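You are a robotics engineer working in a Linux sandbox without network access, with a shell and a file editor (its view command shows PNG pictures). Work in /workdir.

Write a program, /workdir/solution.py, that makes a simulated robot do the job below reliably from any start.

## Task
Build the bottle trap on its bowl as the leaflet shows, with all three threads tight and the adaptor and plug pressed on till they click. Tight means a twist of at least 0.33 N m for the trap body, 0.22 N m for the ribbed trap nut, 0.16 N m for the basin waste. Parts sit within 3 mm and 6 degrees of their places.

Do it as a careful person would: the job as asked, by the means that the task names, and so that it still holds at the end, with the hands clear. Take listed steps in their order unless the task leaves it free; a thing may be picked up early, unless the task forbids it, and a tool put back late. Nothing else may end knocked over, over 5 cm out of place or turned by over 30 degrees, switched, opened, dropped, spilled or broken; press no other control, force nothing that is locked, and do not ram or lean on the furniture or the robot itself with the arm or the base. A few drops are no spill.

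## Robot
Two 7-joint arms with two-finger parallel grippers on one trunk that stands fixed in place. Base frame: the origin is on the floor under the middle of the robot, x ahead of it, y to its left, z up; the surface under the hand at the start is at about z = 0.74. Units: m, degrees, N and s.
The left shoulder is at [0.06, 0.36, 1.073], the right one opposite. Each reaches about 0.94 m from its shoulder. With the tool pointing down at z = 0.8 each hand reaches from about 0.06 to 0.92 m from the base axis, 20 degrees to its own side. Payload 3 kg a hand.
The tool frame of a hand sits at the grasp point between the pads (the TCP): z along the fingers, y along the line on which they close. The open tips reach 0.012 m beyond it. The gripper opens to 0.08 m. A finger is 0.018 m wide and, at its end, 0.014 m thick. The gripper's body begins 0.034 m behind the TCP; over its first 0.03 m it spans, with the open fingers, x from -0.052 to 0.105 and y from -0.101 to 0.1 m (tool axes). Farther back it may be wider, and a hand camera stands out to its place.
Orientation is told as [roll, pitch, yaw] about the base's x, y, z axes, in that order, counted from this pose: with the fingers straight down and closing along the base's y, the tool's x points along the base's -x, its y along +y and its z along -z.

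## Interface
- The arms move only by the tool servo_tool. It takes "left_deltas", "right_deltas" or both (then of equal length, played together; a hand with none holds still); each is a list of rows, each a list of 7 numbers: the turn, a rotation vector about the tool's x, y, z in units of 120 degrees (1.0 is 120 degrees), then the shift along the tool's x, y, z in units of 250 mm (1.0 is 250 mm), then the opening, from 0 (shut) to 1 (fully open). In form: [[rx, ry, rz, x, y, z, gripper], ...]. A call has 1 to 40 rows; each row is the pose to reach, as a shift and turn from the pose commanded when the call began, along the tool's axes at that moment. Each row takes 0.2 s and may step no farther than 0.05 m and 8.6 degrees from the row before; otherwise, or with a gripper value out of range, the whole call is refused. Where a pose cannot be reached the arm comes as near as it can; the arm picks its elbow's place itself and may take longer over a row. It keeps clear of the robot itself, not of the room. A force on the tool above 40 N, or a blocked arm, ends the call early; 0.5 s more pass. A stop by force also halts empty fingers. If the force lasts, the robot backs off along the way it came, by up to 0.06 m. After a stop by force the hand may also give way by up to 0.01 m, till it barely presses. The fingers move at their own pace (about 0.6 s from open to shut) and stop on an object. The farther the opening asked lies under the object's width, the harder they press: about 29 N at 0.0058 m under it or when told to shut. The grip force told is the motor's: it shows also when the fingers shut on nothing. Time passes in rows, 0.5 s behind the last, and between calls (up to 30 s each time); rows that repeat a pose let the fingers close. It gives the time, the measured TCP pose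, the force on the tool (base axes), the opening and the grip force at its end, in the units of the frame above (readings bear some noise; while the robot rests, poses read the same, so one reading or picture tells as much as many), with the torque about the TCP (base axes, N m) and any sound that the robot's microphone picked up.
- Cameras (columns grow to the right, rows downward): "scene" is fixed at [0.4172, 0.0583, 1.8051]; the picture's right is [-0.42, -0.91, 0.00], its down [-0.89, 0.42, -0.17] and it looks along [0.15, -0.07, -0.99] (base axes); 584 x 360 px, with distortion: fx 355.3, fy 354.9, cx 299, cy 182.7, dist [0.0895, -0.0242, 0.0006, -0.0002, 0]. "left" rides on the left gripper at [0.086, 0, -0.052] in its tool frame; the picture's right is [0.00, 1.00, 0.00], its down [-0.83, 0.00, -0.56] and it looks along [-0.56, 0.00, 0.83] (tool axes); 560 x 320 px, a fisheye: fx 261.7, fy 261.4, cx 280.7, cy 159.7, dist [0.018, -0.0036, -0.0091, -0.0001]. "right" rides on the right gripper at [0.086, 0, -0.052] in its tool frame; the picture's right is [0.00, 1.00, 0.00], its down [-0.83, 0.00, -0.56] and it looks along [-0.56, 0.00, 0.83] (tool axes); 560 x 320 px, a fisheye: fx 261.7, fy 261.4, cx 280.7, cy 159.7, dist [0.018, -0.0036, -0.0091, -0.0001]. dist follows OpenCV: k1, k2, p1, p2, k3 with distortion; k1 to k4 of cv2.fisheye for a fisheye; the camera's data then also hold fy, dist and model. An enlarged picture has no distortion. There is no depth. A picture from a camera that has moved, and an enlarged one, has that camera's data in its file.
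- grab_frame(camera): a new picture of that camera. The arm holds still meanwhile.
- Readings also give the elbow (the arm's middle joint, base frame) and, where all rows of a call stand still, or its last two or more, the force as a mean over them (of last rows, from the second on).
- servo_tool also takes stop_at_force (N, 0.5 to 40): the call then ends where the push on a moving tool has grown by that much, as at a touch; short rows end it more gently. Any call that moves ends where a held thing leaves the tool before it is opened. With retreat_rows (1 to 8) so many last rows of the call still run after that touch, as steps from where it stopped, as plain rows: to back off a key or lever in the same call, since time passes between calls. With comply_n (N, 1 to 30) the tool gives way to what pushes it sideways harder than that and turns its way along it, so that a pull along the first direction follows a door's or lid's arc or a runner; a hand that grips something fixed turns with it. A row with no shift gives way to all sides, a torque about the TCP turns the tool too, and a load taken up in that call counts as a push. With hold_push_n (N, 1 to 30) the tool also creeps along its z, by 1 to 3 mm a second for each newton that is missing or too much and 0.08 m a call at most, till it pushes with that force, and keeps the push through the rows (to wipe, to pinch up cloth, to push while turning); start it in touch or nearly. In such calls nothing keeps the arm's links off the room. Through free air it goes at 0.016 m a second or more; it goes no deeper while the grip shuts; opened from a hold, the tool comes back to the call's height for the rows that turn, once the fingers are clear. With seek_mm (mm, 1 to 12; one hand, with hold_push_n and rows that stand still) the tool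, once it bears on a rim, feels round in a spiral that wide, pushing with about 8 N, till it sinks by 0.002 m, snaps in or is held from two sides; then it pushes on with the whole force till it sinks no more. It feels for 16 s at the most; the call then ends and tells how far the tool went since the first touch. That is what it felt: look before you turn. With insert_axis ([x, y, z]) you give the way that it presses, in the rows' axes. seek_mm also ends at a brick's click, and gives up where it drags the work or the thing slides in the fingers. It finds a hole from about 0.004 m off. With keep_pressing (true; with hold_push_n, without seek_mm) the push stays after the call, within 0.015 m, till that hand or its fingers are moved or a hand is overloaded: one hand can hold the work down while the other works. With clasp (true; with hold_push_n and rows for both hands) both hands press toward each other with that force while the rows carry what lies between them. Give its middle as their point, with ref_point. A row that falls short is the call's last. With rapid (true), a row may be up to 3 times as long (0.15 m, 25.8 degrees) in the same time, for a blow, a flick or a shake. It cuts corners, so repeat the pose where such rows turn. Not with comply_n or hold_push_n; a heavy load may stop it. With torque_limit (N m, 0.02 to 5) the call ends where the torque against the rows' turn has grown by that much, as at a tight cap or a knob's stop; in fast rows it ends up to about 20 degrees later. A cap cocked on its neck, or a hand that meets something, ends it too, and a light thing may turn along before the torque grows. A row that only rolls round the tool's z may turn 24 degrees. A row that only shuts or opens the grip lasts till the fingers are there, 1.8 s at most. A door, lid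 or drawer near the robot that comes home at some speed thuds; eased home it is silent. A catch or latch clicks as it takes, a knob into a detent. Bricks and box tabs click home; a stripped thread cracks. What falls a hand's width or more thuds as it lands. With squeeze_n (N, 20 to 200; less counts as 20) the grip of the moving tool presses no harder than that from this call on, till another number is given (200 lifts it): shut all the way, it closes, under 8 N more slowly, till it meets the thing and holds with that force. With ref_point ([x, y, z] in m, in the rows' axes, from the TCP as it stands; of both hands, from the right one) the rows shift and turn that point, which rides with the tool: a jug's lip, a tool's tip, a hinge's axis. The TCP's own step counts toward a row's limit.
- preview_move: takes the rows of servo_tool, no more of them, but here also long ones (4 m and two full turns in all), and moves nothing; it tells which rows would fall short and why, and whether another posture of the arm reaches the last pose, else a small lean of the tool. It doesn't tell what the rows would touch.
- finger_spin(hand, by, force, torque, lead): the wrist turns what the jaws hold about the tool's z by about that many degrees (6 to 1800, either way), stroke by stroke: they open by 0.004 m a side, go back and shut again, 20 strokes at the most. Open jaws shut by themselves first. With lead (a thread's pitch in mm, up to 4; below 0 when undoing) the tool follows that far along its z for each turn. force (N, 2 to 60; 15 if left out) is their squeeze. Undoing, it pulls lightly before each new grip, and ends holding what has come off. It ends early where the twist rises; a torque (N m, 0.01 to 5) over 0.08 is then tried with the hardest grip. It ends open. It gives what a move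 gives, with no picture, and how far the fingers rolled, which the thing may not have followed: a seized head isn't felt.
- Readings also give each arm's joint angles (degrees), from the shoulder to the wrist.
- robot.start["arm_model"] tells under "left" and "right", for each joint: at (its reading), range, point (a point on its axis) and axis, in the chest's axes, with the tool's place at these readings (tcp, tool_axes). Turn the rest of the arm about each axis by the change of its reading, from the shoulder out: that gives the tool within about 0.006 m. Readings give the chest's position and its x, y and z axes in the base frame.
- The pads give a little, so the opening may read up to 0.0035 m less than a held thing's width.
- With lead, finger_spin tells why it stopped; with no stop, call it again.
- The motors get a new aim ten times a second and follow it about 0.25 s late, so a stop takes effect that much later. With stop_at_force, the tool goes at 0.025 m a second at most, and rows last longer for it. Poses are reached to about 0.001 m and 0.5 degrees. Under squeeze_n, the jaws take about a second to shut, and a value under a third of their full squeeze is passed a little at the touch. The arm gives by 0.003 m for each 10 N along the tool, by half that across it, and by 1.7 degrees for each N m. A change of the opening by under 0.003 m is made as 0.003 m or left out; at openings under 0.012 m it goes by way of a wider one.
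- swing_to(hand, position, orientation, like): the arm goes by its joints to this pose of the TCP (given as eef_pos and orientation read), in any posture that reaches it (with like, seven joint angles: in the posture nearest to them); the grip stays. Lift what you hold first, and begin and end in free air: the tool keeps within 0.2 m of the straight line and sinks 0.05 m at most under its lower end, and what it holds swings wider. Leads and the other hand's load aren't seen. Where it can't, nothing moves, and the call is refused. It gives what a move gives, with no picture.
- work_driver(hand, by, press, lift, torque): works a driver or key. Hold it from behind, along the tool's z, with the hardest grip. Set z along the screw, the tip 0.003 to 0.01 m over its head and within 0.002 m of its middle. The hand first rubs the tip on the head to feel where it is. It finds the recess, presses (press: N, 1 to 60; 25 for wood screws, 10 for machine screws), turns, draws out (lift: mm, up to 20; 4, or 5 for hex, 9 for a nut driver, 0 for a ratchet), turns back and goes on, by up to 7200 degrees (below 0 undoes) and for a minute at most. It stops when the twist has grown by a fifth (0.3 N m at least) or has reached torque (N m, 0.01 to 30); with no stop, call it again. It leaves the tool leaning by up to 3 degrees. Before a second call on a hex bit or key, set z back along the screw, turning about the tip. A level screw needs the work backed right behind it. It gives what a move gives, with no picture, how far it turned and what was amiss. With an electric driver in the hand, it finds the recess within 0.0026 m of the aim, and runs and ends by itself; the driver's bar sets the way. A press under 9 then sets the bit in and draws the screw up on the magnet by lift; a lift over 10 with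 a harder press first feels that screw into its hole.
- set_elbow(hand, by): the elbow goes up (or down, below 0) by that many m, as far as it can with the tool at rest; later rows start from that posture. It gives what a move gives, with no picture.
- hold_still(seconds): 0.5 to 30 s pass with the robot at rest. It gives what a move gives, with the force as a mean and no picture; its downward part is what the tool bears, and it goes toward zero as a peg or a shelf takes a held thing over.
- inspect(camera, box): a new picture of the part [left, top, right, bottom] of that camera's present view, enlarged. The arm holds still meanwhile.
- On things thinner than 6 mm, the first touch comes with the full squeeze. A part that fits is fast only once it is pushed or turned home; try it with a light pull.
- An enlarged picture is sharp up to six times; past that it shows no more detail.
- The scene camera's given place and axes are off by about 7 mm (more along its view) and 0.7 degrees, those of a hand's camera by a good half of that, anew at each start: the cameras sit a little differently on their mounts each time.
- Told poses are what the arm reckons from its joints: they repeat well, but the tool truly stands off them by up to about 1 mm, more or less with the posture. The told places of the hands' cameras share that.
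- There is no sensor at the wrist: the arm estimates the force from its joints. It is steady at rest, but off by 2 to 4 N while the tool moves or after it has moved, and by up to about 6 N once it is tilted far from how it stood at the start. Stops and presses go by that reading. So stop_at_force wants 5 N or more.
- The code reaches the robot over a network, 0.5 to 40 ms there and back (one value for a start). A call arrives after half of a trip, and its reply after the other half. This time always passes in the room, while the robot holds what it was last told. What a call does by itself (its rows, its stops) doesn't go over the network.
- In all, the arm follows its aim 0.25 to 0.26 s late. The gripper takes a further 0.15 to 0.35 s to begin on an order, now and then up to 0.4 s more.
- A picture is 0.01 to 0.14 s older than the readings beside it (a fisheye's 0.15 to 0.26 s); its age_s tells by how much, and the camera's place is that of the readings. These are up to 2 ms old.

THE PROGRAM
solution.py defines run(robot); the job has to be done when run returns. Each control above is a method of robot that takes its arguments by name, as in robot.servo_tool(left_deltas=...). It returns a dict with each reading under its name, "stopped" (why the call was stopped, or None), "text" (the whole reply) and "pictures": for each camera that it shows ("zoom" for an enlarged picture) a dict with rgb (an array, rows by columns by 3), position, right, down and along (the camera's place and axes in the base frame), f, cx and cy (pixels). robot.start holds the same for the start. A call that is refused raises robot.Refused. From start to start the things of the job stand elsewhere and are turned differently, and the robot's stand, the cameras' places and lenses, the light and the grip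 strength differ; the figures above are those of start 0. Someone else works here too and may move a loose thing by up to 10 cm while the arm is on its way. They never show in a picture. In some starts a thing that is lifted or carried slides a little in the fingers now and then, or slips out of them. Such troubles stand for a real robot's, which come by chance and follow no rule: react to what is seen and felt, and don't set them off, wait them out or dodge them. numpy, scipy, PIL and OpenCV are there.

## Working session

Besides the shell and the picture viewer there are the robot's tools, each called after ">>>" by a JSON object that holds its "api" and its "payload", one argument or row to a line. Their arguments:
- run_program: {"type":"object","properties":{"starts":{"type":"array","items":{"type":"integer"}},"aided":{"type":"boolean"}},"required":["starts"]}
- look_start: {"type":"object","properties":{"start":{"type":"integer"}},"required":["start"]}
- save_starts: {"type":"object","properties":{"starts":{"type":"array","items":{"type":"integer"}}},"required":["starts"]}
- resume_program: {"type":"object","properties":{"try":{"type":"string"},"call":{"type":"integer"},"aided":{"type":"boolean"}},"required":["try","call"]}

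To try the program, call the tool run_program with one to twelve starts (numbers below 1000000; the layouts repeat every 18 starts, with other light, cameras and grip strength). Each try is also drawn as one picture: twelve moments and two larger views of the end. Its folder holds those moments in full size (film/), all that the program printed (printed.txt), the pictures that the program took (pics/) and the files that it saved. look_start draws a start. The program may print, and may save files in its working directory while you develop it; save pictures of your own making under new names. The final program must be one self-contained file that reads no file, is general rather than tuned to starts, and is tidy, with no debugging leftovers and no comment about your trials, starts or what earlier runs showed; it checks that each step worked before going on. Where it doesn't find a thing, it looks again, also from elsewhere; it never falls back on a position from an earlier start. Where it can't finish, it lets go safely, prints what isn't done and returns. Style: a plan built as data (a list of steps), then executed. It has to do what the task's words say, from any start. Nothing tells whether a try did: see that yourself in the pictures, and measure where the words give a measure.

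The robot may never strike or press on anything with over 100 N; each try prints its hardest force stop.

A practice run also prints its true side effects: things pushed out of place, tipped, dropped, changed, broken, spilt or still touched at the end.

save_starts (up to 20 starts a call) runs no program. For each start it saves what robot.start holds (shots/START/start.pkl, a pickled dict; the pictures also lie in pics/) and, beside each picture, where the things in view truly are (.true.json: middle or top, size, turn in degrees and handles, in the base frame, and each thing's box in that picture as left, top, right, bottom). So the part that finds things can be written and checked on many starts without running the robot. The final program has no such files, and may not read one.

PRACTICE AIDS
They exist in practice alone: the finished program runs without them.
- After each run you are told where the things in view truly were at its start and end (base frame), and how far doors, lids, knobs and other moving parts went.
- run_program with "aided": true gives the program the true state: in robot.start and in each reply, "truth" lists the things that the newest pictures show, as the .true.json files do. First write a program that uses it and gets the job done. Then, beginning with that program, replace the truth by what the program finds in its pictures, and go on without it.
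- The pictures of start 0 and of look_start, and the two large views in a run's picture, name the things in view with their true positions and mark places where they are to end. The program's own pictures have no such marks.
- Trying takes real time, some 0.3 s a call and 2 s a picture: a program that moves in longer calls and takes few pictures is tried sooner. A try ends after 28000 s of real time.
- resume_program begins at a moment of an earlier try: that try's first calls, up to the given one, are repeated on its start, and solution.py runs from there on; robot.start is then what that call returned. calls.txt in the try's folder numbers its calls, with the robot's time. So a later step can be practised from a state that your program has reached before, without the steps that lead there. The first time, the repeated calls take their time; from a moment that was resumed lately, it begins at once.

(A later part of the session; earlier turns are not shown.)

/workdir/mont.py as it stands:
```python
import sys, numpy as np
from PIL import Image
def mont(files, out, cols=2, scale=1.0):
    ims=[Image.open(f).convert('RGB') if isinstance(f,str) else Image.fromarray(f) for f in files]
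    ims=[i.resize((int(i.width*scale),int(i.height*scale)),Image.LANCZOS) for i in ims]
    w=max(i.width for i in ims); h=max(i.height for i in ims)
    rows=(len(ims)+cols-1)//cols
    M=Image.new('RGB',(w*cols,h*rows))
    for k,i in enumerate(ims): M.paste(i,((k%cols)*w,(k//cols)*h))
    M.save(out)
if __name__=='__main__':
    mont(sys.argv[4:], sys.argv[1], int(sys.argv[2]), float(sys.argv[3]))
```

```bash
cd /workdir && sed -n 290,560p src/f_job.py
```

```text
            if not self.look_again(arm, name):
                continue
            if name == "seal" and bench.on_peg(name):
                self.lever(arm, name, grip)
                if not self.look_again(arm, name) or bench.on_peg(name):
                    continue
            pose = bench.poses[name]
            try:
                self.straddle(arm, name, pose, grip)
                self.clasp(arm, name, grip)
            finally:
                bench.lose(name, pose)
            arm.load = Load(name, inverse(arm.pose) @ pose, arm.width)
            arm.rise(0.03)
            return arm
        raise Mishap(f"the {PARTS[name].title} is not where it seemed to be")

    def close_in(self, arm, name, pose, grip):
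        """Take hold of a part from the side; gives the part's pose."""
        self.travel(arm, grip.on(pose) @ shift(0, 0, -HOVER))
        arm.set_jaws(grip.opening)
        seen = self.spot(arm, name, pose, 6 * MM)
        pose = pose if seen is None else seen
        arm.engaged = True
        arm.move(grip.on(pose) @ shift(0, 0, -0.045))
        arm.feel(grip.on(pose), 8)
        if not near(arm.pose, grip.on(pose), 4 * MM, 4):
            raise Mishap(f"the {arm.side} hand could not get round the {PARTS[name].title}")
        self.clasp(arm, name, grip)
        return pose

    def back_off(self, arm):
        """Let go and draw back along the fingers."""
        arm.set_jaws(max(arm.opening, arm.width + 0.02))
        arm.move(arm.aim @ shift(0, 0, -HOVER), 0.015)
        arm.engaged = False

    def hand_over(self, giver):
        """Pass a part that is held by its foot to the other hand, which takes it by its top."""
        taker, load, meetings = self.other(giver), giver.load, []
        for ahead, swivel, roll, side in lattice([0.45, 0.55], [-20, 0, 20], range(0, 360, 45), [1, -1]):
            pose = shift(ahead, 0, 1.06) @ turn("z", swivel - 90 * giver.sign) @ turn("y", 90) @ turn("z", roll)
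            offer = pose @ inverse(load.pose)
            meetings.append((pose, offer, Grip(PARTS[load.name].top, side * np.cross(offer[:3, 1], pose[:3, 2]))))
        aside = np.array([0, HOVER * giver.sign, 0])
        costs = (self.rate(giver, [offer for _, offer, _ in meetings], WIDEST, approach=aside)
                 + self.rate(taker, [grip.on(pose) for pose, _, grip in meetings], WIDEST, approach=-aside))
        pose, offer, grip = meetings[costs.argmin()]
        self.travel(giver, offer)
        self.look_in_hand(giver, giver.look(pose[:3, 3], 0.06))
        giver.engaged = True
        try:
            pose = self.close_in(taker, load.name, giver.pose @ load.pose, grip)
        finally:
            giver.engaged = False
        self.back_off(giver)
        taker.load, taker.engaged = Load(load.name, inverse(taker.pose) @ pose, taker.width), False
        return taker

    def carrier(self):
        return next((arm for arm in self.arms if arm.load), None)

    def fetch(self, name, seat):
        """Get a part into a hand that can bring it to its seat; gives that arm.

        One that lies upside down goes from hand to hand. One that can't go there at once is first stood nearby."""
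        for _ in range(3):
            arm = self.carrier() or self.pick(name, seat)
            if arm is None and PARTS[name].foot and tilt(self.bench.poses[name]) > 120:
                arm = self.pick(name, None)
            spot = self.bench.free_spot(apply(self.bench.board, np.array([-0.15, 0, 0])))
            arm = arm or self.pick(name, spot) or (PARTS[name].foot and self.pick(name, None))
            if not arm:
                break
            if arm.load.pose[2, 2] > 0.5:
                arm = self.hand_over(arm)
            if np.isfinite(self.placings(arm, name, arm.load.pose, seat, arm.load.opening)[0]):
                return arm
            self.set_down(arm, spot)
        raise Mishap(f"there is no way to take the {PARTS[name].title}")

    def look_in_hand(self, arm, picture):
        """Find how the part sits in the fingers. It counts as unmoved unless the picture clearly says otherwise."""
        load, held, pivot = arm.load, arm.pose @ arm.load.pose, arm.pose @ shift(0, 0, 4 * MM)
        guesses = [pivot @ turn("xy", (roll, pitch)) @ inverse(pivot) @ held for pitch in (0, -8, 8, -16, 16, -28, 28)
                   for roll in ((0, -8, 8, -16, 16, -24, 24) if load.pinched else (0,))]
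        slides = lattice(span(-0.01, 0.01, MM), span(-2 * MM, 2 * MM, MM) if load.pinched else [0], span(-0.01, 0.01, MM))
        matches = [self.recognise(load.name, guesses, picture, slides @ arm.pose[:3, :3].T,
                                  firmness(3, 6) if load.pinched else firmness((3, 0.5, 3), (2, 6, 2), arm.pose))]
        if not load.pinched:
            share, pose = self.recognise(load.name, [held], picture, np.zeros((1, 3)), firmness(0.4, 1))
            matches.append((share + 0.1, pose))
        share, pose = best_of(matches, 1)[0]
        if share > SURE:
            load.pose = inverse(arm.pose) @ pose

    def take_aim(self, arm, seat, onto):
        """Look at the held part and at the one that it goes onto; gives the seat and whether it was seen."""
        bench, held = self.bench, arm.pose @ arm.load.pose
        top = apply(held, UP * PARTS[arm.load.name].shape.height)
        mouth = apply(bench.poses[onto], UP * PARTS[onto].shape.height) if onto else held[:3, 3]
        picture = arm.look((top + mouth) / 2 - 0.005 * UP, length(top - mouth) / 2 + 0.035)
        self.look_in_hand(arm, picture)
        if not onto or not picture.shows(mouth, 0.018):
            return seat, not onto
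        share, pose = self.recognise(onto, [bench.poses[onto]], picture, level(4 * MM, MM), firmness((3, 3, 0.2), (0.5, 0.5, 2)))
        if share < 0.7 * SURE:
            return seat, False
        x, y, _ = apply(pose, UP * PARTS[onto].shape.height)
        bench.poses[onto] = moved_to(bench.poses[onto], [x, y, bench.poses[onto][2, 3]])
        return moved_to(seat, [x, y, seat[2, 3]]), True

    def lower(self, arm, goal, enough):
        """Feel the tool down toward the goal till it is low enough; where the part catches, try a little aside."""
        for _ in range(2):
            arm.feel(goal, 6)
            if arm.pose[2, 3] < enough:
                return
        sight = unit((arm.pose[:3, :3] @ LENS) * [1, 1, 0])
        for bearing in (0, 180, 90, -90):
            aside = shift(*apply(turn("z", bearing), 1.6 * MM * sight)) @ goal
            arm.move(moved_to(aside, [*aside[:2, 3], arm.pose[2, 3] + 4 * MM]), 2 * MM)
            arm.feel(aside, 6)
            if arm.pose[2, 3] < enough:
                return
        arm.rise(0.03)
        raise Mishap(f"the {PARTS[arm.load.name].title} caught on its way down")

    def set_down(self, arm, seat, onto=None):
        """Lower the held part onto its seat, aiming at the part that it goes onto, and let go.
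        A ring is let go as soon as the fingers meet something, and slides the rest of the way."""
        bench, load = self.bench, arm.load
        mouth = bench.top(bench.stack) if onto else seat[2, 3]

        def carrying(foot):
            place = moved_to(seat, [*seat[:2, 3], foot])
            return (place if self.keyed(load.name, seat) else aligned(arm.pose @ load.pose, place)) @ inverse(load.pose)

        for _ in range(3):
            cost, planned = self.placings(arm, load.name, load.pose, seat, load.opening)
            if np.isinf(cost):
                raise Mishap(f"the {PARTS[load.name].title} can't be set down as it is held")
            self.travel(arm, raised(planned, mouth + 0.04 - (planned @ load.pose)[2, 3]))
            seat, aimed = self.take_aim(arm, seat, onto)
            if apart(carrying(mouth), planned)[1] < 8:
                break
        arm.move(carrying(mouth + 0.01), 0.015)
        if not aimed:
            seat, _ = self.take_aim(arm, seat, onto)
            arm.move(carrying(mouth + 0.008))
        if PARTS[load.name].wall:
            arm.feel(carrying(max(seat[2, 3], mouth - 0.012) - MM), 5)
        else:
            self.lower(arm, carrying(seat[2, 3] - 3 * MM), carrying(seat[2, 3] + 3.5 * MM)[2, 3])
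        bench.poses[load.name] = aligned(arm.pose @ load.pose, seat)
        arm.set_jaws(load.opening)
        arm.rise(max(0.03, mouth + 0.03 - arm.aim[2, 3]))

    def examine(self, arm, name, seat):
        """Bring the pose of a part on the trap up to date: it may be on this seat, below it or stuck above it."""
        bench, shape = self.bench, PARTS[name].shape
        rim = max(bench.top(bench.stack - {name}) - seat[2, 3], 0)
        guesses = [raised(seat, rise) @ turn("z", yaw) for rise in sorted(np.arange(0 if PARTS[name].wall else -0.012, rim + 0.009, 3 * MM), key=abs)
                   for yaw in range(0, 360, 360 if shape.round else 10)]
        guesses += [raised(seat, rim - 0.3 * MM * slant) @ turn("z", yaw) @ turn("y", slant)
                    for yaw in range(0, 360, 30) for slant in (8, 16, 26) if shape.round]
        point = apply(seat, UP * max(shape.height - 0.02, rim / 2))
        for yaws in (range(-180, 180, 30), (50, 80), (-50, -80)):
            if self.face(arm, point, 0.17, yaws):
                share, pose = self.recognise(name, guesses, arm.look(point, 0.04 + shape.radius / 2),
                                             level(4.5 * MM, 1.5 * MM), firmness(4, 6))
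                if share > SURE:
                    bench.poses[name] = pose
                    if name in bench.stack:
                        bench.mount(name)
                    return
        if name in bench.poses:
            bench.lose(name, seat)
        raise Mishap(f"the {PARTS[name].title} is not on the trap")

    def stand_over(self, name, pose, band, arms, headings=HEADINGS):
        """Bring the handiest arm over a part on the trap; gives the arm and its grip."""
        grips = [Grip(band, across) for across in headings]
        costs = np.array([self.rate(arm, [grip.on(pose) for grip in grips], grips[0].opening, self.bench.stack | {name})
                          for arm in arms])
        if np.isinf(costs.min()):
            raise Mishap(f"no hand can get over the {PARTS[name].title}")
        which, how = np.unravel_index(costs.argmin(), costs.shape)
        self.travel(arms[which], raised(grips[how].on(pose), HOVER))
        return arms[which], grips[how]

    def push(self, arm, name, axis, grip, opening, depth, force):
        """Set the fingertips on a part's top, that far apart about an upright axis, and press them down
        by depth or to that force; gives the reply."""
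        touch = replace(grip, band=(0, 8)).on(moved_to(axis, [*axis[:2, 3], self.bench.top([name])]))
        arm.move(raised(touch, 0.02), 0.015)
        arm.set_jaws(opening)
        arm.move(raised(touch, 0.004))
        reply = arm.feel(raised(touch, -depth), force, 1.2 * MM)
        arm.move(raised(touch, 0.05), 0.015)
        return reply

    def settle(self, name, seat):
        """Centre a ring that sticks above its seat with the jaws, from two sides, and push it down; gives the arm."""
        pose, radii = self.bench.poses[name], PARTS[name].shape.solids[0].section[:, 0]
        centred, arms = moved_to(seat, [*seat[:2, 3], pose[2, 3]]), self.arms
        downhill = np.degrees(np.arctan2(pose[1, 2], pose[0, 2]))
        for bearing in (downhill + 90, downhill):
            across = turn("z", bearing)[:3, 0]
            arm, grip = self.stand_over(name, centred, (radii.max() / MM, 5), arms, [across, -across])
            self.straddle(arm, name, centred, grip)
            arm.set_jaws(2 * radii.max() + MM)
            arm.set_jaws(grip.opening)
            arms = [arm]
        self.push(arm, name, seat, grip, 2 * radii.min() + 3 * MM, self.bench.top([name]) - seat[2, 3], 8)
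        return arm

    def steady(self, name, band):
        """Hold a mounted part from the side, camera down, with the arm that the work from above needs less."""
        pose = self.bench.poses[name]
        grips = [Grip(band, across, -95) for across in HEADINGS]
        above = [raised(Grip(band, across).on(pose), 0.07) for across in HEADINGS]
        costs = np.array([self.rate(arm, [grip.on(pose) for grip in grips], WIDEST, self.bench.stack, approach=0 * UP)
                          + self.rate(arm, [grip.on(pose) @ shift(0, 0, -HOVER) for grip in grips], WIDEST)
                          + [4 * (1 + arm.sign * grip.on(pose)[1, 2]) for grip in grips]
                          + self.rate(self.other(arm), above, WIDEST).min() for arm in self.arms])
        if np.isinf(costs.min()):
            raise Mishap(f"no hand can hold the {PARTS[name].title}")
        which, how = np.unravel_index(costs.argmin(), costs.shape)
        self.close_in(self.arms[which], name, pose, grips[how])

    def tighten(self, arm, torque):
        """With the fingers round a thread, turn it on by small steps till it bears that torque."""
        slack, turned = arm.mean_twist(), 0
        while turned < 24:
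            arm.follow([arm.aim @ turn("z", 1.2)] * 2)
            turned += 1.2
            if abs(arm.twist - slack) > 0.6 * torque and abs(arm.mean_twist() - slack) > torque:
                return True
        return False

    def recover(self, mishap):
        """Get both hands clear after a mishap."""
        if isinstance(mishap, Drop):
            self.bench.lose(mishap.name, mishap.pose)
        for arm in self.arms:
            if arm.engaged:
                self.back_off(arm)

    def finish(self):
        """Put down whatever is still held and take the hands away."""
        for arm in self.arms:
            with suppress(Mishap):
                if arm.load:
                    self.set_down(arm, self.bench.free_spot(arm.pose[:3, 3]))
            with suppress(Mishap):
                self.park(arm)
```

```bash
cd /workdir && cat src/g_plan.py dev/tail.py dev/lg.sh dev/lm.sh dev/sub.py
```

```text
# ---------------------------------------------------------------- the plan (heights in mm above the bowl's foot)

@dataclass(frozen=True)
class Survey:
    name = None

    def __str__(self):
        return "find the board and the parts"

    def do(self, fitter):
        fitter.survey()


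@dataclass(frozen=True)
class Clear:
    """Move away the loose parts that are within radius of the bowl's axis and reach above height."""
    radius: float
    height: float
    name = None

    def __str__(self):
        return "make room round the bowl"

    def do(self, fitter):
        bench = fitter.bench
        if fitter.carrier():
            fitter.set_down(fitter.carrier(), bench.free_spot(fitter.carrier().pose[:3, 3]))
        for name in [name for name in PARTS if name not in bench.stack]:
            if name not in bench.poses:
                fitter.search(name)
            points = apply(inverse(bench.board), bench.skin(name)) / MM
            if np.any((length(points[:, :2]) < self.radius) & (points[:, 2] > self.height)):
                spot = bench.free_spot(bench.middle(name))
                fitter.set_down(fitter.fetch(name, spot), spot)


@dataclass(frozen=True)
class Put:
    """Set a part onto another, with its foot at height. A part that isn't round points that many degrees left of ahead."""
    name: str
    onto: str
    height: float
    bearing: float = 0

    def __str__(self):
        return f"put the {PARTS[self.name].title} onto the {PARTS[self.onto].title}"

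    def seat(self, bench):
        return bench.seat(self.onto, self.height) @ turn("z", self.bearing)

    def sits(self, bench):
        pose, seat, above = bench.poses[self.name], self.seat(bench), bench.height(self.name) - self.height
        pointing = PARTS[self.name].shape.round or above < -3 or apart(aligned(pose, seat), seat)[1] < 3
        return above < 3.5 and tilt(pose) < 7 and length((pose - seat)[:2, 3]) < 3.5 * MM and pointing

    def do(self, fitter):
        bench, name, ring = fitter.bench, self.name, PARTS[self.name].wall
        if name not in bench.poses and not fitter.carrier() and bench.on_trap(bench.hints.get(name), 0.06):
            with suppress(Mishap):
                fitter.examine(fitter.nearest(bench.board[:3, 3]), name, self.seat(bench))
        if not (bench.on_trap(bench.poses.get(name)) and (ring or self.sits(bench))):
            arm = fitter.fetch(name, self.seat(bench))
            fitter.set_down(arm, self.seat(bench), self.onto)
            fitter.examine(arm, name, self.seat(bench))
        if ring and not self.sits(bench):
            fitter.examine(fitter.settle(name, self.seat(bench)), name, self.seat(bench))
        if not self.sits(bench):
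            raise Mishap(f"the {PARTS[name].title} does not sit right")
        bench.mount(name)


@dataclass(frozen=True)
class Screw:
    """Turn a part down to height, then tighten it to torque (N m), taking it at band.
    The other hand holds the part that is named in against."""
    name: str
    height: float
    torque: float
    band: tuple
    against: str = None

    def __str__(self):
        return f"screw the {PARTS[self.name].title} tight"

    def do(self, fitter):
        bench, name, part = fitter.bench, self.name, PARTS[self.name]
        if self.against:
            fitter.steady(self.against, (21, 9))
        for _ in range(4):
            arm, grip = fitter.stand_over(name, bench.poses[name], part.top, [arm for arm in fitter.arms if not arm.engaged])
            fitter.examine(arm, name, bench.poses[name])
            fitter.straddle(arm, name, bench.poses[name], grip)
            arm.spin(by=1500, force=15, torque=0.8 * self.torque, lead=2.5)
            arm.rise(0.05)
            fitter.examine(arm, name, bench.poses[name])
            if bench.height(name) > self.height + 2.5:
                continue
            pose = bench.poses[name]
            arm, grip = fitter.stand_over(name, pose, self.band, [arm], HEADINGS if part.shape.round else [pose[:3, 1], -pose[:3, 1]])
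            fitter.straddle(arm, name, pose, grip)
            fitter.clasp(arm, name, grip)
            tight = fitter.tighten(arm, self.torque)
            arm.set_jaws(grip.opening)
            arm.rise(HOVER)
            if tight:
                if self.against:
                    fitter.park(arm)
                    fitter.back_off(fitter.other(arm))
                return
        raise Mishap(f"the {part.title} does not get tight")


@dataclass(frozen=True)
class Press:
    """Push a part down to height till it clicks, with the fingertips that many mm apart."""
    name: str
    height: float
    opening: float

    def __str__(self):
        return f"press the {PARTS[self.name].title} on till it clicks"

    def do(self, fitter):
        bench, name = fitter.bench, self.name
        arm, grip = fitter.stand_over(name, bench.poses[name], PARTS[name].top, fitter.arms)
        fitter.examine(arm, name, bench.poses[name])
        depth = (bench.height(name) - self.height + 22) * MM
        if "snap" in fitter.push(arm, name, bench.poses[name], grip, self.opening * MM, depth, 33)["text"]:
            bench.clicked.add(name)
        fitter.examine(arm, name, bench.poses[name])
        if name not in bench.clicked or bench.height(name) > self.height + 2.5:
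            raise Mishap(f"the {PARTS[name].title} did not click home")


PLAN = [
    Survey(),
    Put("seal", onto="bowl", height=40),
    Put("dip", onto="bowl", height=20),
    Clear(radius=80, height=53),
    Put("body", onto="dip", height=50, bearing=102),
    Screw("body", height=44, torque=0.52, band=(27.6, 48)),
    Put("pipe", onto="body", height=68),
    Put("cone", onto="pipe", height=120),
    Put("slip", onto="pipe", height=125),
    Put("nut", onto="pipe", height=117),
    Screw("nut", height=111, torque=0.36, band=(24.4, 13)),
    Put("adaptor", onto="pipe", height=149),
    Press("adaptor", height=138, opening=36),
    Put("waste", onto="adaptor", height=167),
    Screw("waste", height=160, torque=0.29, band=(29.1, 45), against="adaptor"),
    Put("plug", onto="waste", height=185),
    Press("plug", height=184, opening=0),
]
ATTEMPTS = 6


def run(robot):
    fitter, done, failures = Fitter(robot), [], Counter()
    while len(done) < len(PLAN):
        step = PLAN[len(done)]
        fitter.setbacks = failures[step]
        if failures[step] == ATTEMPTS:
            break
        try:
            step.do(fitter)
            done.append(step)
        except Mishap as mishap:
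            print(f"While trying to {step}: {mishap}.")
            failures[step] += 1
            with suppress(Mishap):
                fitter.recover(mishap)
            while done and done[-1].name and done[-1].name not in fitter.bench.stack:
                done.pop()
    fitter.finish()
    for step in PLAN[len(done):]:
        print(f"Not done: {step}.")
    if len(done) == len(PLAN):
        print("The bottle trap is built.")
# ---------------------------------------------------------------- development only
import json, pickle, time, traceback
np.set_printoptions(suppress=True, linewidth=200, precision=1)
CFG = json.load(open('/workdir/dev/cfg.json'))
TRUE = dict(bowl='trap bowl', seal='bowl seal', dip='dip tube', body='trap body', pipe='inlet pipe', cone='cone seal', slip='slip ring', nut='ribbed trap nut', adaptor='waste adaptor', waste='basin waste', plug='click plug')
DEV = dict(calls=0, truth={}, clock=0, t0=time.time(), pics=0, shots=[])
LOG = None
def log(*a):
    global LOG
    LOG = LOG or open('log.txt', 'w'); print(f"[{DEV['calls']} {DEV['clock']:.0f}s]", *a, file=LOG, flush=True)
def versus(name, pose):
    t = DEV['truth'].get(TRUE[name])
    if t is None: return f"at {apply(pose, PARTS[name].shape.middle) * 1e3} tilt {tilt(pose):.0f}"
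    mid = apply(pose, PARTS[name].shape.middle + [0.014 * (name == 'body'), 0, 0])
    return f"err {(mid - t['centre']) * 1e3} tilt {tilt(pose):.0f}/{t['tilt']} true {np.array(t['centre']) * 1e3} yaw {t['yaw']} ft {t['foot_top_z']}"
_call = Arm.call
def call(self, control, **k):
    DEV['calls'] += 1
    try: r = _call(self, control, **k)
    except Mishap as m:
        DEV['calls'] -= 1; log('REFUSED', m); raise
    DEV['clock'] = r.get('clock', DEV['clock'])
    for t in r.get('truth', []): DEV['truth'][t['name']] = t
    x = ' | '.join(l for l in r['text'].split('\n') if not l.startswith(('left_', 'right_', 'clock', 'chest', 'left joints', 'right joints')))
    x = x.replace("the force on the tool changed by as much as was asked; the commanded pose now lies on the row's line, as far along as the tool got", 'TOUCH')
    s = self.side
    if control not in ('inspect', 'grab_frame'):
        log(f"  . {s[0]} {control[:5]}{len(k.get(s + '_deltas', []))} {self.pose[:3, 3] * 1e3} {np.array(r[s + '_orientation'])} w{self.width * 1e3:.1f} F{np.array(r[s + '_contact_force'])} Tz{self.twist:.2f} q7 {np.degrees(self.joints[6]):.0f} {x[:260]}")
    if control in ('inspect', 'grab_frame') and CFG.get('keep'):
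        d = dict(list(r['pictures'].values())[0]); d['rgb'] = cv2.imencode('.png', d['rgb'])[1]
        DEV['shots'].append((DEV['calls'], s, d, self.camera.error.copy(), r.get('truth')))
    return r
Arm.call = call
_match = match
def match(shape, guesses, picture, covers, reach, doubt):
    share, pose = _match(shape, guesses, picture, covers, reach, doubt)
    name = next(n for n, p in PARTS.items() if p.shape is shape)
    DEV['pics'] += 1; tag = f"ov{DEV['pics']:03d}_{name}"
    log(f"{tag} share {share:.2f} moved {(pose - guesses[0])[:3, 3] * 1e3} {versus(name, pose)}")
    im = np.ascontiguousarray(picture.rgb[..., ::-1]); pts, _, _, hit = picture.pairs(shape, pose, covers, 0.5 * MM)
    for u, h in zip(picture.pixels(pts), hit): cv2.circle(im, tuple(np.round(u * 8).astype(int).tolist()), 9, (0, 255, 0) if h else (255, 0, 255), -1, cv2.LINE_AA, 3)
    cv2.putText(im, f"{tag} {share:.2f}", (5, 22), 0, 0.7, (0, 255, 255), 2); cv2.imwrite(tag + '.jpg', im)
    if CFG.get('keep'):
        names = {id(p.shape): n for n, p in PARTS.items()}
        DEV['shots'].append((DEV['calls'], 'match', tag, picture.told, picture.camera.error.copy(), guesses[:1], [(names.get(id(c)) or round(c.solids[0].low[1] * 2e3), p) for c, p in covers], len(guesses), len(reach), share, pose, DEV['truth'].get(TRUE[name])))
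    return share, pose
_hunt = hunt
def hunt(part, stances, *a):
    t = time.process_time(); found = _hunt(part, stances, *a); share, pose = (found + [(0, None)])[0]; name = next(n for n, p in PARTS.items() if p is part)
    log(f"hunt {name} x{len(stances)} {share:.2f} {time.process_time() - t:.0f}s", '' if pose is None else versus(name, pose), [round(f[0], 2) for f in found[1:3]])
    return found
_cal = Scout.calibrate
def cal(self, arm):
    _cal(self, arm); log('calibrated', arm.side, arm.camera.error * [1e3, 1e3, 1e3, 57.3, 57.3, 57.3], versus('bowl', self.bench.board), 'leaflet', self.bench.leaflet[:3, 3] * 1e3, (DEV['truth'].get('bottle trap leaflet') or {}).get('centre'))
Scout.calibrate = cal
_choose = Fitter.choose
def choose(self, name, seat):
    c = _choose(self, name, seat); log('choose', name, c and (c[0].side, c[1].lean, c[1].pinch, c[1].across.round(2).tolist())); return c
Fitter.choose = choose
class Stop(Exception): pass
def wrap(cls):
    do = cls.do
    def run_step(self, fitter):
        k = PLAN.index(self)
        if DEV.pop('restore', None):
            fitter.bench.__dict__.update(STATE['bench'])
            for arm, (error, aim, opening) in zip(fitter.arms, STATE['arms']): arm.camera.error, arm.aim, arm.opening = error, aim, opening
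        if str(self) == CFG.get('stop'): raise Stop
        number = k + DEV.get('first', 0)
        log(f"=== {number} {self} (try {fitter.setbacks}) real {time.time() - DEV['t0']:.0f}s cpu {time.process_time():.0f}s")
        if not fitter.setbacks:
            start = fitter.arms[0].robot.start
            pickle.dump(dict(step=number, calls=DEV['calls'], truth=DEV['truth'], bench=fitter.bench.__dict__, arms=[(a.camera.error, a.aim, a.opening) for a in fitter.arms],
                             start=dict(arm_model=start['arm_model'], pictures={s: {**start['pictures'][s], 'rgb': np.broadcast_to(np.uint8(0), (320, 560, 1))} for s in ('left', 'right')})), open(f'state{number}.pkl', 'wb'))
        try: do(self, fitter)
        except Mishap as m:
            log('MISHAP', m); DEV['mishaps'] = DEV.get('mishaps', 0) + 1
            if DEV['mishaps'] >= CFG.get('mishaps', 99): print('MISHAP', self, m); raise Stop
            raise
        if self.name: log('done:', versus(self.name, fitter.bench.poses[self.name]))
    cls.do = run_step
for cls in (Survey, Clear, Put, Screw, Press): wrap(cls)
_run = run
def run(robot):
    global STATE
    if CFG.get('resume'):
        STATE = pickle.load(open('/workdir/runs/' + CFG['resume'], 'rb')); del PLAN[:STATE['step']]
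        robot.start.update(STATE['start']); DEV.update(restore=True, first=STATE['step'], calls=STATE['calls'], truth=STATE['truth'])
    for t in robot.start.get('truth', []): DEV['truth'][t['name']] = t
    try: _run(robot)
    except Stop: print('stopped early')
    except Exception: log(traceback.format_exc()); print(traceback.format_exc()[-900:])
    log(f"END real {time.time() - DEV['t0']:.0f}s cpu {time.process_time():.0f}s")
    if CFG.get('keep'): pickle.dump(DEV['shots'], open('shots.pkl', 'wb'))
#!/bin/bash
# lg.sh run [from-step] [width]: log without moves
awk -v s="${2:-0}" '/=== /{on=($4>=s)} on' /workdir/runs/$1/log.txt | grep -v '  \. ' | grep -v '_bowl share.*XX' | sed 's/ true \[.*//' | cut -c1-${3:-170}
#!/bin/bash
# lm.sh run from-call to-call [width]: log with moves
awk -v a=$2 -v b=$3 '{n=substr($1,2)+0} n>=a && n<=b' /workdir/runs/$1/log.txt | sed 's/ true \[.*ft/ ft/; s/stopped in row//; s/ Tz[-0-9.]* q7 [-0-9]*//; s/([a-z]* hand)://; s/  */ /g; s/servo/s/' | cut -c1-${4:-140}
def sub(f,a,b):
    f='/workdir/src/'+f if '/' not in f else f
    s=open(f).read(); assert s.count(a)==1,(f,a[:60],s.count(a)); open(f,'w').write(s.replace(a,b))
```

```bash
cd /workdir && dev/lm.sh 030_start19 170 215 170; ls runs/030_start19 | tr '\n' ' '
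```

```text
[170 434s] . l s3 [624.4 -35.2 932.2] [-1.2 -0.2 30.3] w4.9 F[ 1.2 1.5 -1. ] 
[171 436s] . l s12 [625.2 -35. 920.1] [-1.2 -0.2 30.3] w4.9 F[0.5 1.1 0.2] 8 TOUCH
[172 438s] . l s2 [625.2 -35. 920.2] [-1.2 -0.2 30.3] w11.9 F[ 0.8 0.8 -1.2] 
[173 439s] . l s4 [624.5 -35.2 950.4] [-1.2 -0.2 30.3] w11.9 F[-0.2 -0.1 -2. ] 
[174 441s] . l s9 [625.6 -53.2 978.5] [ 0.1 0.2 24.5] w11.9 F[ 0.4 1.1 -0.8] 
[175 441s] ov052_cone share 0.85 moved [-0.7 -0.8 0.3] err [0.5 0. 0.9] tilt 1/0 ft [0.872, 0.877]
[175 441s] done: err [0.5 0. 0.9] tilt 0/0 ft [0.872, 0.877]
[175 441s] === 8 put the slip ring onto the inlet pipe (try 0) real 757s cpu 43s
[175 441s] choose slip ('left', 0, 0, [0.0, 1.0, 0.0])
[176 445s] . l s12 [693.7 99.5 838.3] [0.1 0.2 0.1] w11.9 F[-0.2 0.5 -0.7] 
[177 447s] . l s2 [693.6 99.5 838.3] [0.1 0.2 0.1] w55.7 F[-0.3 0.4 -0.6] 
[178 447s] ov053_slip share 0.90 moved [-0.6 -0.1 0.2] err [0.2 0.3 0.1] tilt 1/0 ft [0.761, 0.765]
[179 448s] . l s2 [693.4 100. 814. ] [0.1 0.2 0.1] w55.7 F[ 0.2 0.3 -1. ] 
[180 452s] . l s19 [692.9 99.5 769. ] [0.1 0.1 0.1] w55.7 F[ 0.8 -0.8 -0.6] 
[181 454s] . l s3 [693. 99.8 769. ] [0.1 0.1 0.1] w38.6 F[ 0.8 -0.9 -0.6] 
[182 456s] . l s4 [692.7 100. 798.6] [0.1 0.2 0.1] w38.6 F[ 0.3 0.4 -0.9] 
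[183 459s] . l s12 [633.6 -50.4 954.9] [0.1 0. 0. ] w38.6 F[ 0.2 0.5 -0.5] 
[184 459s] ov054_slip share 0.73 moved [ 2.5 -0.5 0.3] err [ 2.2 0.7 -1.9] tilt 3/4 ft [0.947, 0.954]
[184 459s] ov055_slip share 0.31 moved [ 0.1 -0.2 0. ] err [-0.2 0.9 -2.2] tilt 0/4 ft [0.947, 0.954]
[184 459s] ov056_pipe share 0.69 moved [-0. -1. 0.] err [ 1.1 -0.1 -0.7] tilt 0/0 ft [0.82, 0.908]
[185 461s] . l s4 [631. -51.3 924.5] [3.1 0.7 0. ] w38.6 F[0.2 0.3 0.3] 
[186 463s] . l s12 [631.7 -51.1 913.7] [3.1 0.7 0. ] w38.6 F[-0.2 -0.3 -0.6] 7 TOUCH
[187 464s] . l s2 [631.7 -51.1 913.7] [3.1 0.7 0. ] w54.8 F[-0.3 -0.1 -0.6] 
[188 466s] . l s4 [631.6 -51. 943.4] [3.1 0.7 0. ] w54.8 F[-0.3 -0.5 -1.2] 
[189 468s] . l s9 [625.1 -49.9 980.9] [ 0.2 0.1 -5.5] w54.8 F[ 0.2 -0.3 -2. ] 
[190 468s] ov057_slip share 0.88 moved [-1.3 -0. 26.4] err [-0.7 0.7 1.2] tilt 16/19 ft [0.894, 0.915]
[191 471s] . l s10 [634.2 -50.8 982.4] [ 0.1 0.2 26.5] w54.8 F[ 0.3 0.6 -1.2] 
[192 472s] . l s2 [634.2 -50.9 982.4] [ 0.1 0.2 26.5] w54.8 F[ 0.4 0.6 -1.2] 
[193 473s] . l s2 [634.1 -51.3 957.7] [ 0.1 0.3 26.5] w54.8 F[-0.3 0.9 -1.9] 
[194 477s] . l s19 [634.5 -49.7 912.3] [-0.2 0. 26.5] w54.8 F[ 0. 0.3 -0.7] 
[195 479s] . l s2 [634.4 -49.7 912.2] [ 0.1 -0.4 26.5] w40.6 F[-0.3 0.6 -1.1] 
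[196 480s] . l s2 [634.4 -49.7 912.2] [ 0.1 -0.4 26.5] w55.7 F[-0.2 0.6 -1.1] 
[197 485s] . l s21 [633.7 -50.3 982.2] [ 0.5 -0.2 -63.8] w55.7 F[-0.1 0.1 -1.8] 
[198 486s] . l s2 [634. -49.7 956.7] [ 0.5 -0.2 -63.8] w55.7 F[ 0.9 1.1 -0.2] 
[199 490s] . l s19 [634.6 -49.6 912.1] [ 0.5 -0.2 -63.8] w55.7 F[-0.1 -0.3 -0.1] 
[200 491s] . l s2 [634.6 -49.6 912. ] [ 0.5 -0.2 -63.8] w40.6 F[-0.1 -0.3 -0.1] 
[201 492s] . l s2 [634.6 -49.6 912.1] [ 0.5 -0.2 -63.8] w55.7 F[-0.1 -0.2 0. ] 
[202 494s] . l s4 [634.5 -49.8 944.3] [ 0.5 -0.2 -63.8] w55.7 F[ 0.3 0.2 -1.7] 
[203 495s] . l s2 [634.5 -49.8 944.3] [ 0.5 -0.2 -63.8] w35.7 F[ 0.3 0.4 -1.8] 
[204 496s] . l s2 [634.5 -49.7 928.4] [ 0.5 -0.1 -63.8] w35.7 F[-0.2 1.5 0. ] 
[205 500s] . l s34 [634.4 -50.1 911.2] [ 0.5 -0.1 -63.8] w35.7 F[-1.1 0.7 2.1] 19 TOUCH
[206 502s] . l s6 [634.1 -49.7 974.3] [ 0.5 -0.2 -63.8] w35.7 F[ 0.1 0. -2.3] 
[207 505s] . l s11 [630.6 -41.1 980.5] [ 0.2 0. -65.8] w35.7 F[ 0.8 -0.1 -1.4] 
[208 505s] ov058_slip share 0.90 moved [-0.5 -0.4 24.1] err [ 1. 0.2 -1.2] tilt 23/23 ft [0.892, 0.916]
[208 505s] MISHAP the slip ring does not sit right
[208 505s] === 8 put the slip ring onto the inlet pipe (try 1) real 839s cpu 47s
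[209 511s] . l s26 [ 360.5 561. 1148.9] [-0.1 -0.3 29.8] w35.7 F[-0.5 0.6 -1.3] 
[210 516s] . r s24 [634.8 -50.4 980.3] [-0.2 0.1 26.3] w47.6 F[ 2.4 -0.3 -1.3] 
[211 518s] . r s2 [634.8 -50.5 980.2] [-0.2 0.1 26.2] w55.4 F[ 2.4 -0.4 -1.1] 
[212 519s] . r s2 [634.6 -50.4 955. ] [-0.2 0.1 26.3] w55.4 F[ 0.5 -0.2 -0.1] 
[213 523s] . r s19 [635.1 -50.4 910.2] [-0.2 0.1 26.3] w55.4 F[ 1.2 -0.7 0.4] 
[214 524s] . r s2 [635.1 -50.3 910.3] [-0.2 0.1 26.2] w40.6 F[ 1.2 -0.6 0.3] 
[215 526s] . r s2 [635.1 -50.4 910.3] [-0.2 0.1 26.2] w55.4 F[ 1.2 -0.6 0.3] 
calls.txt film film.png log.txt ov001_bowl.jpg ov002_bowl.jpg ov003_bowl.jpg ov004_bowl.jpg ov005_bowl.jpg ov006_bowl.jpg ov007_bowl.jpg ov008_bowl.jpg ov009_bowl.jpg ov010_bowl.jpg ov011_bowl.jpg ov012_bowl.jpg ov013_bowl.jpg ov014_bowl.jpg ov015_bowl.jpg ov016_bowl.jpg ov017_bowl.jpg ov018_bowl.jpg ov019_bowl.jpg ov020_bowl.jpg ov021_bowl.jpg ov022_bowl.jpg ov023_bowl.jpg ov024_bowl.jpg ov025_slip.jpg ov026_body.jpg ov027_seal.jpg ov028_seal.jpg ov029_seal.jpg ov030_bowl.jpg ov031_seal.jpg ov032_dip.jpg ov033_dip.jpg ov034_dip.jpg ov035_bowl.jpg ov036_dip.jpg ov037_body.jpg ov038_body.jpg ov039_body.jpg ov040_dip.jpg ov041_body.jpg ov042_body.jpg ov043_body.jpg ov044_pipe.jpg ov045_pipe.jpg ov046_pipe.jpg ov047_body.jpg ov048_pipe.jpg ov049_cone.jpg ov050_cone.jpg ov051_pipe.jpg ov052_cone.jpg ov053_slip.jpg ov054_slip.jpg ov055_slip.jpg ov056_pipe.jpg ov057_slip.jpg ov058_slip.jpg ov059_slip.jpg ov060_slip.jpg ov061_slip.jpg ov062_slip.jpg ov063_slip.jpg pics printed.txt shots.pkl solution.py state0.pkl state1.pkl state2.pkl state3.pkl state4.pkl state5.pkl state6.pkl state7.pkl state8.pkl 
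```

```bash
cd /workdir && dev/lm.sh 030_start25 60 100 170; ls runs/030_start25 | tr '\n' ' '
```

```text
[60 156s] ov030_plug share 0.94 moved [1.5 0.4 1.3] err [-0.4 -0. 1. ] tilt 0/0 ft [0.752, 0.786]
[60 156s] hunt nut x74 0.62 9s err [-1.1 -1.6 -4.9] tilt 28/28 ft [0.74, 0.78] [np.float64(0.54), np.float64(0.38)]
[61 169s] . l s15 [536.1 41. 840.9] [ 0.2 0.1 26.9] w79.9 F[-0.3 0.2 0.4] 
[62 169s] ov031_nut share 0.89 moved [0.6 2.5 3.9] err [-0.5 0.8 -1.1] tilt 28/28 ft [0.74, 0.78]
[62 169s] === 1 put the bowl seal onto the bowl (try 0) real 250s cpu 36s
[62 169s] choose seal ('left', 0, -24.5, [-0.5, 0.87, 0.0])
[63 173s] . l s11 [634.4 228.9 840. ] [-0.2 -0.1 29.9] w79.9 F[0.1 0.9 0.7] 
[64 174s] . l s2 [634.5 228.4 840.1] [-0.2 -0.1 29.9] w66.0 F[0.4 1.4 0.8] 
[65 174s] ov032_seal share 0.93 moved [-0.2 0.5 0.5] err [-0.5 0.1 -0.2] tilt 0/0 ft [0.761, 0.765]
[66 176s] . l s3 [621.8 250.4 815.5] [-0.2 -0.1 29.9] w66.0 F[-1.1 0.5 0.5] 
[67 180s] . l s19 [622.5 250.6 770.3] [-0.2 -0.1 29.9] w66.0 F[-0.6 1.6 -0.1] 
[68 182s] . l s2 [622.6 249.7 770.2] [-0.2 -0.1 29.9] w55.1 F[-0.7 0.9 -0.1] 
[69 182s] . l s2 [620.6 253.8 772.3] [-5.8 -0.2 29.9] w55.1 F[1. 0.5 0.6] 
[70 184s] . l s2 [620.6 253.7 772.3] [-6.2 0. 29.9] w66.3 F[0.9 0.7 0.7] 
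[71 185s] . l s3 [620.5 253.4 797.6] [-6.2 0. 29.9] w66.3 F[-0.8 0.6 -1. ] 
[72 186s] . l s3 [632.2 232.1 847.9] [-0.2 0.1 30. ] w66.3 F[0.3 1.4 0.1] 
[73 186s] ov033_seal share 0.89 moved [ 0.4 -0.8 -2.7] err [-0.9 -0.6 0.6] tilt 8/8 ft [0.756, 0.77]
[74 188s] . l s2 [632. 232.9 847.6] [ 0.1 0. 30.1] w14.5 F[0.3 1. 0.1] 
[75 189s] . l s2 [632.8 231.6 820. ] [ 0.1 0. 30.1] w14.5 F[-0.1 1.4 0.2] 
[76 193s] . l s19 [632.8 231.7 775.3] [ 0.1 0. 30.1] w14.5 F[-0.6 1.5 2.4] 
[77 196s] . l s3 [632.8 231.8 775.3] [ 0.1 0. 30.1] w4.0 F[-0.3 1.4 1.8] 
[78 197s] . l s4 [632.9 231.7 805.2] [ 0. -0.1 30.1] w4.0 F[-0.6 1.5 -0.1] 
[79 205s] . l s31 [707.7 -6.3 852.8] [ 8.2 -0.6 -75.2] w4.0 F[-0.1 1.1 0.2] 
[80 205s] ov034_seal share 0.55 moved [1.9 0.9 3.2] err [-0.3 0.7 -0.2] tilt 8/8 ft [0.841, 0.855]
[80 205s] ov035_bowl share 0.78 moved [ 0. 0.3 -0. ] err [-0.2 0.7 -0.5] tilt 0/0 ft [0.752, 0.804]
[81 206s] . l s3 [708.2 -5.4 822.9] [ 0.2 -0.3 -75.1] w4.0 F[-0.6 1.1 -1.4] 
[82 208s] . l s12 [708. -5.7 814.8] [ 0.2 -0.2 -75.1] w4.0 F[-0.1 0.2 0.4] 6 TOUCH
[83 209s] . l s2 [708. -5.7 814.8] [ 0.2 -0.2 -75.1] w12.2 F[0. 0.4 0. ] 
[84 211s] . l s4 [708.2 -5.5 845. ] [ 0.2 -0.2 -75.1] w12.2 F[-0.1 1.7 -0.1] 
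[85 213s] . l s7 [728.4 8.3 886.7] [ -0.2 -0.1 -58.2] w12.2 F[-1.3 0.4 1.3] 
[86 213s] ov036_seal share 0.90 moved [-0.3 -0.3 5.6] err [-0.5 0.5 -0.2] tilt 10/10 ft [0.791, 0.808]
[87 215s] . l s7 [733.5 1.4 876.5] [ -0.2 -0.2 -51.3] w12.2 F[-0.4 1.5 1. ] 
[88 217s] . l s2 [733.5 1.4 876.6] [ -0.2 -0.2 -51.3] w71.6 F[-0.4 1.5 0.9] 
[89 218s] . l s2 [733.4 1.1 851.2] [ -0.2 -0.2 -51.3] w71.6 F[-0.1 1.2 0.8] 
[90 222s] . l s19 [733.4 1.3 806. ] [ -0.2 -0.2 -51.3] w71.6 F[-0.6 0.7 0.9] 
[91 223s] . l s2 [733.3 1.2 806.1] [ -0.2 -0.2 -51.3] w56.8 F[-0.7 0.5 0.9] 
[92 224s] . l s2 [733.3 1.2 806.1] [ -0.2 -0.2 -51.3] w71.9 F[-0.6 0.7 0.9] 
[92 224s] MISHAP no hand can get over the bowl seal
[92 224s] === 1 put the bowl seal onto the bowl (try 1) real 330s cpu 39s
[93 231s] . l s30 [ 362.1 561.7 1149.2] [ 0.1 0.3 30. ] w71.9 F[-0.4 0.2 0.7] 
[94 237s] . r s28 [731.8 1.5 876.9] [ 0.1 -0.1 -50.9] w79.9 F[-0.9 -0.4 -0.5] 
[95 239s] . r s2 [731.7 1.4 876.8] [ 0.1 -0.1 -50.9] w71.9 F[-1. -0.4 -0.5] 
[96 240s] . r s2 [733.4 1.1 852. ] [ 0.1 -0.2 -50.9] w71.9 F[ 0.6 -0.6 0.8] 
[97 244s] . r s19 [733.5 0.7 806.6] [ 0. -0.1 -50.9] w71.9 F[-1.2 0. 1. ] 
[98 245s] . r s2 [733.5 0.6 807. ] [ 0. -0.1 -51.4] w57.1 F[-0.8 -0.2 1. ] 
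[99 246s] . r s2 [733.5 0.6 807. ] [ 0. -0.1 -51.4] w71.9 F[-0.7 -0.2 1. ] 
[99 246s] MISHAP no hand can get over the bowl seal
[99 246s] === 1 put the bowl seal onto the bowl (try 2) real 351s cpu 39s
[100 249s] . r s8 [733.9 0.4 877.7] [ -0.3 0.2 -51.4] w71.9 F[-0.4 -0.7 -0.2] 
calls.txt film film.png log.txt ov001_bowl.jpg ov002_bowl.jpg ov003_bowl.jpg ov004_bowl.jpg ov005_bowl.jpg ov006_bowl.jpg ov007_bowl.jpg ov008_bowl.jpg ov009_bowl.jpg ov010_bowl.jpg ov011_bowl.jpg ov012_bowl.jpg ov013_bowl.jpg ov014_bowl.jpg ov015_bowl.jpg ov016_bowl.jpg ov017_bowl.jpg ov018_bowl.jpg ov019_bowl.jpg ov020_bowl.jpg ov021_bowl.jpg ov022_bowl.jpg ov023_bowl.jpg ov024_bowl.jpg ov025_slip.jpg ov026_adaptor.jpg ov027_pipe.jpg ov028_body.jpg ov029_dip.jpg ov030_plug.jpg ov031_nut.jpg ov032_seal.jpg ov033_seal.jpg ov034_seal.jpg ov035_bowl.jpg ov036_seal.jpg pics printed.txt shots.pkl solution.py state0.pkl state1.pkl 
```

```bash
cd /workdir && python3 mont.py view/a.png 3 0.8 runs/030_start19/ov053_slip.jpg runs/030_start19/ov054_slip.jpg runs/030_start19/ov055_slip.jpg runs/030_start19/ov056_pipe.jpg runs/030_start19/ov057_slip.jpg runs/030_start19/ov058_slip.jpg; grep -h "slip share" runs/030_start20/log.txt runs/030_start26/log.txt runs/029*/log.txt | sed 's/ true \[.*ft/ ft/' | cut -c1-150
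```

```text
[46 99s] ov025_slip share 0.89 moved [-3.6 -1.7  0. ] err [-0.2 -0.7 -0.1] tilt 2/0 ft [0.761, 0.765]
[204 541s] ov059_slip share 0.91 moved [ 0.5  0.2 -0.4] err [ 0.3 -0.5 -0.6] tilt 1/0 ft [0.761, 0.765]
[210 553s] ov060_slip share 0.79 moved [ 0.8  0.1 -0.5] err [ 1.2 -0.4 -0.4] tilt 0/0 ft [0.947, 0.951]
[210 553s] ov061_slip share 0.76 moved [ 0.1 -0.1 -0. ] err [ 0.5 -0.6  0.1] tilt 1/0 ft [0.947, 0.951]
[216 563s] ov063_slip share 0.84 moved [-0.9  0.6 -0.3] err [-0.1 -0.3  0.5] tilt 1/0 ft [0.877, 0.88]
[222 491s] ov057_slip share 0.94 moved [ 4.4  0.4 -0.8] err [ 0.6 -0.1 -1. ] tilt 2/0 ft [0.761, 0.765]
[228 504s] ov058_slip share 0.86 moved [ 0.   0.4 -1.1] err [ 0.2  0.1 -1.1] tilt 1/0 ft [0.947, 0.951]
[228 504s] ov059_slip share 0.83 moved [ 0.4  0.4 -0.6] err [ 0.5  0.1 -0.5] tilt 1/0 ft [0.947, 0.951]
[234 514s] ov061_slip share 0.89 moved [-0.9  0.1 -0.8] err [0.6 0.5 0. ] tilt 1/0 ft [0.877, 0.88]
[46 103s] ov025_slip share 0.99 moved [-0.8 -0.2  0.1] err [ 0.1  0.9 -0.6] tilt 1/0 ft [0.761, 0.765]
[228 622s] ov062_slip share 0.99 moved [ 0.3 -1.3  1. ] err [ 0.4 -0.4  0.3] tilt 1/0 ft [0.761, 0.765]
[234 637s] ov063_slip share 0.72 moved [-0.4 -0.1  3.3] err [-0.7  0.1  1.6] tilt 1/1 ft [0.949, 0.953]
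[240 648s] ov065_slip share 0.69 moved [-3.2 -1.   2.7] err [-3.1 -0.7  2.8] tilt 14/14 ft [0.942, 0.957]
[242 654s] ov067_slip share 0.61 moved [-0.2  0.2  0. ] err [-4.   0.1  2.2] tilt 0/1 ft [0.946, 0.95]
[244 656s] ov069_slip share 0.65 moved [ 2.1  0.3 -1. ] err [-1.7  0.2  1. ] tilt 0/1 ft [0.916, 0.921]
[250 666s] ov071_slip share 0.57 moved [-3.1  8.3  2.8] err [-3.1 11.9  5.5] tilt 6/4 ft [0.943, 0.95]
[46 92s] ov025_slip share 0.97 moved [-2.8 -0.9  0.8] err [0.9 0.7 0.1] tilt 1/0 ft [0.761, 0.765]
[171 427s] ov054_slip share 0.96 moved [-1.3  0.5 -0.3] err [-0.4  1.2 -1. ] tilt 1/0 ft [0.761, 0.765]
[177 439s] ov055_slip share 0.64 moved [-1.6 -1.   2. ] err [-1.5  1.   0.6] tilt 4/4 ft [0.948, 0.954]
[183 447s] ov057_slip share 0.64 moved [16.8  7.2 -3.1] err [15.3  7.1 -2.9] tilt 17/22 ft [0.938, 0.959]
[185 452s] ov059_slip share 0.66 moved [-3.  20.2 -0.2] err [-9.3 36.5  1.5] tilt 0/5 ft [0.943, 0.951]
[191 463s] ov061_slip share 0.85 moved [ 1.1 -0.3 -4. ] err [-24.1  94.2 120.3] tilt 2/180 ft [0.752, 0.756]
```

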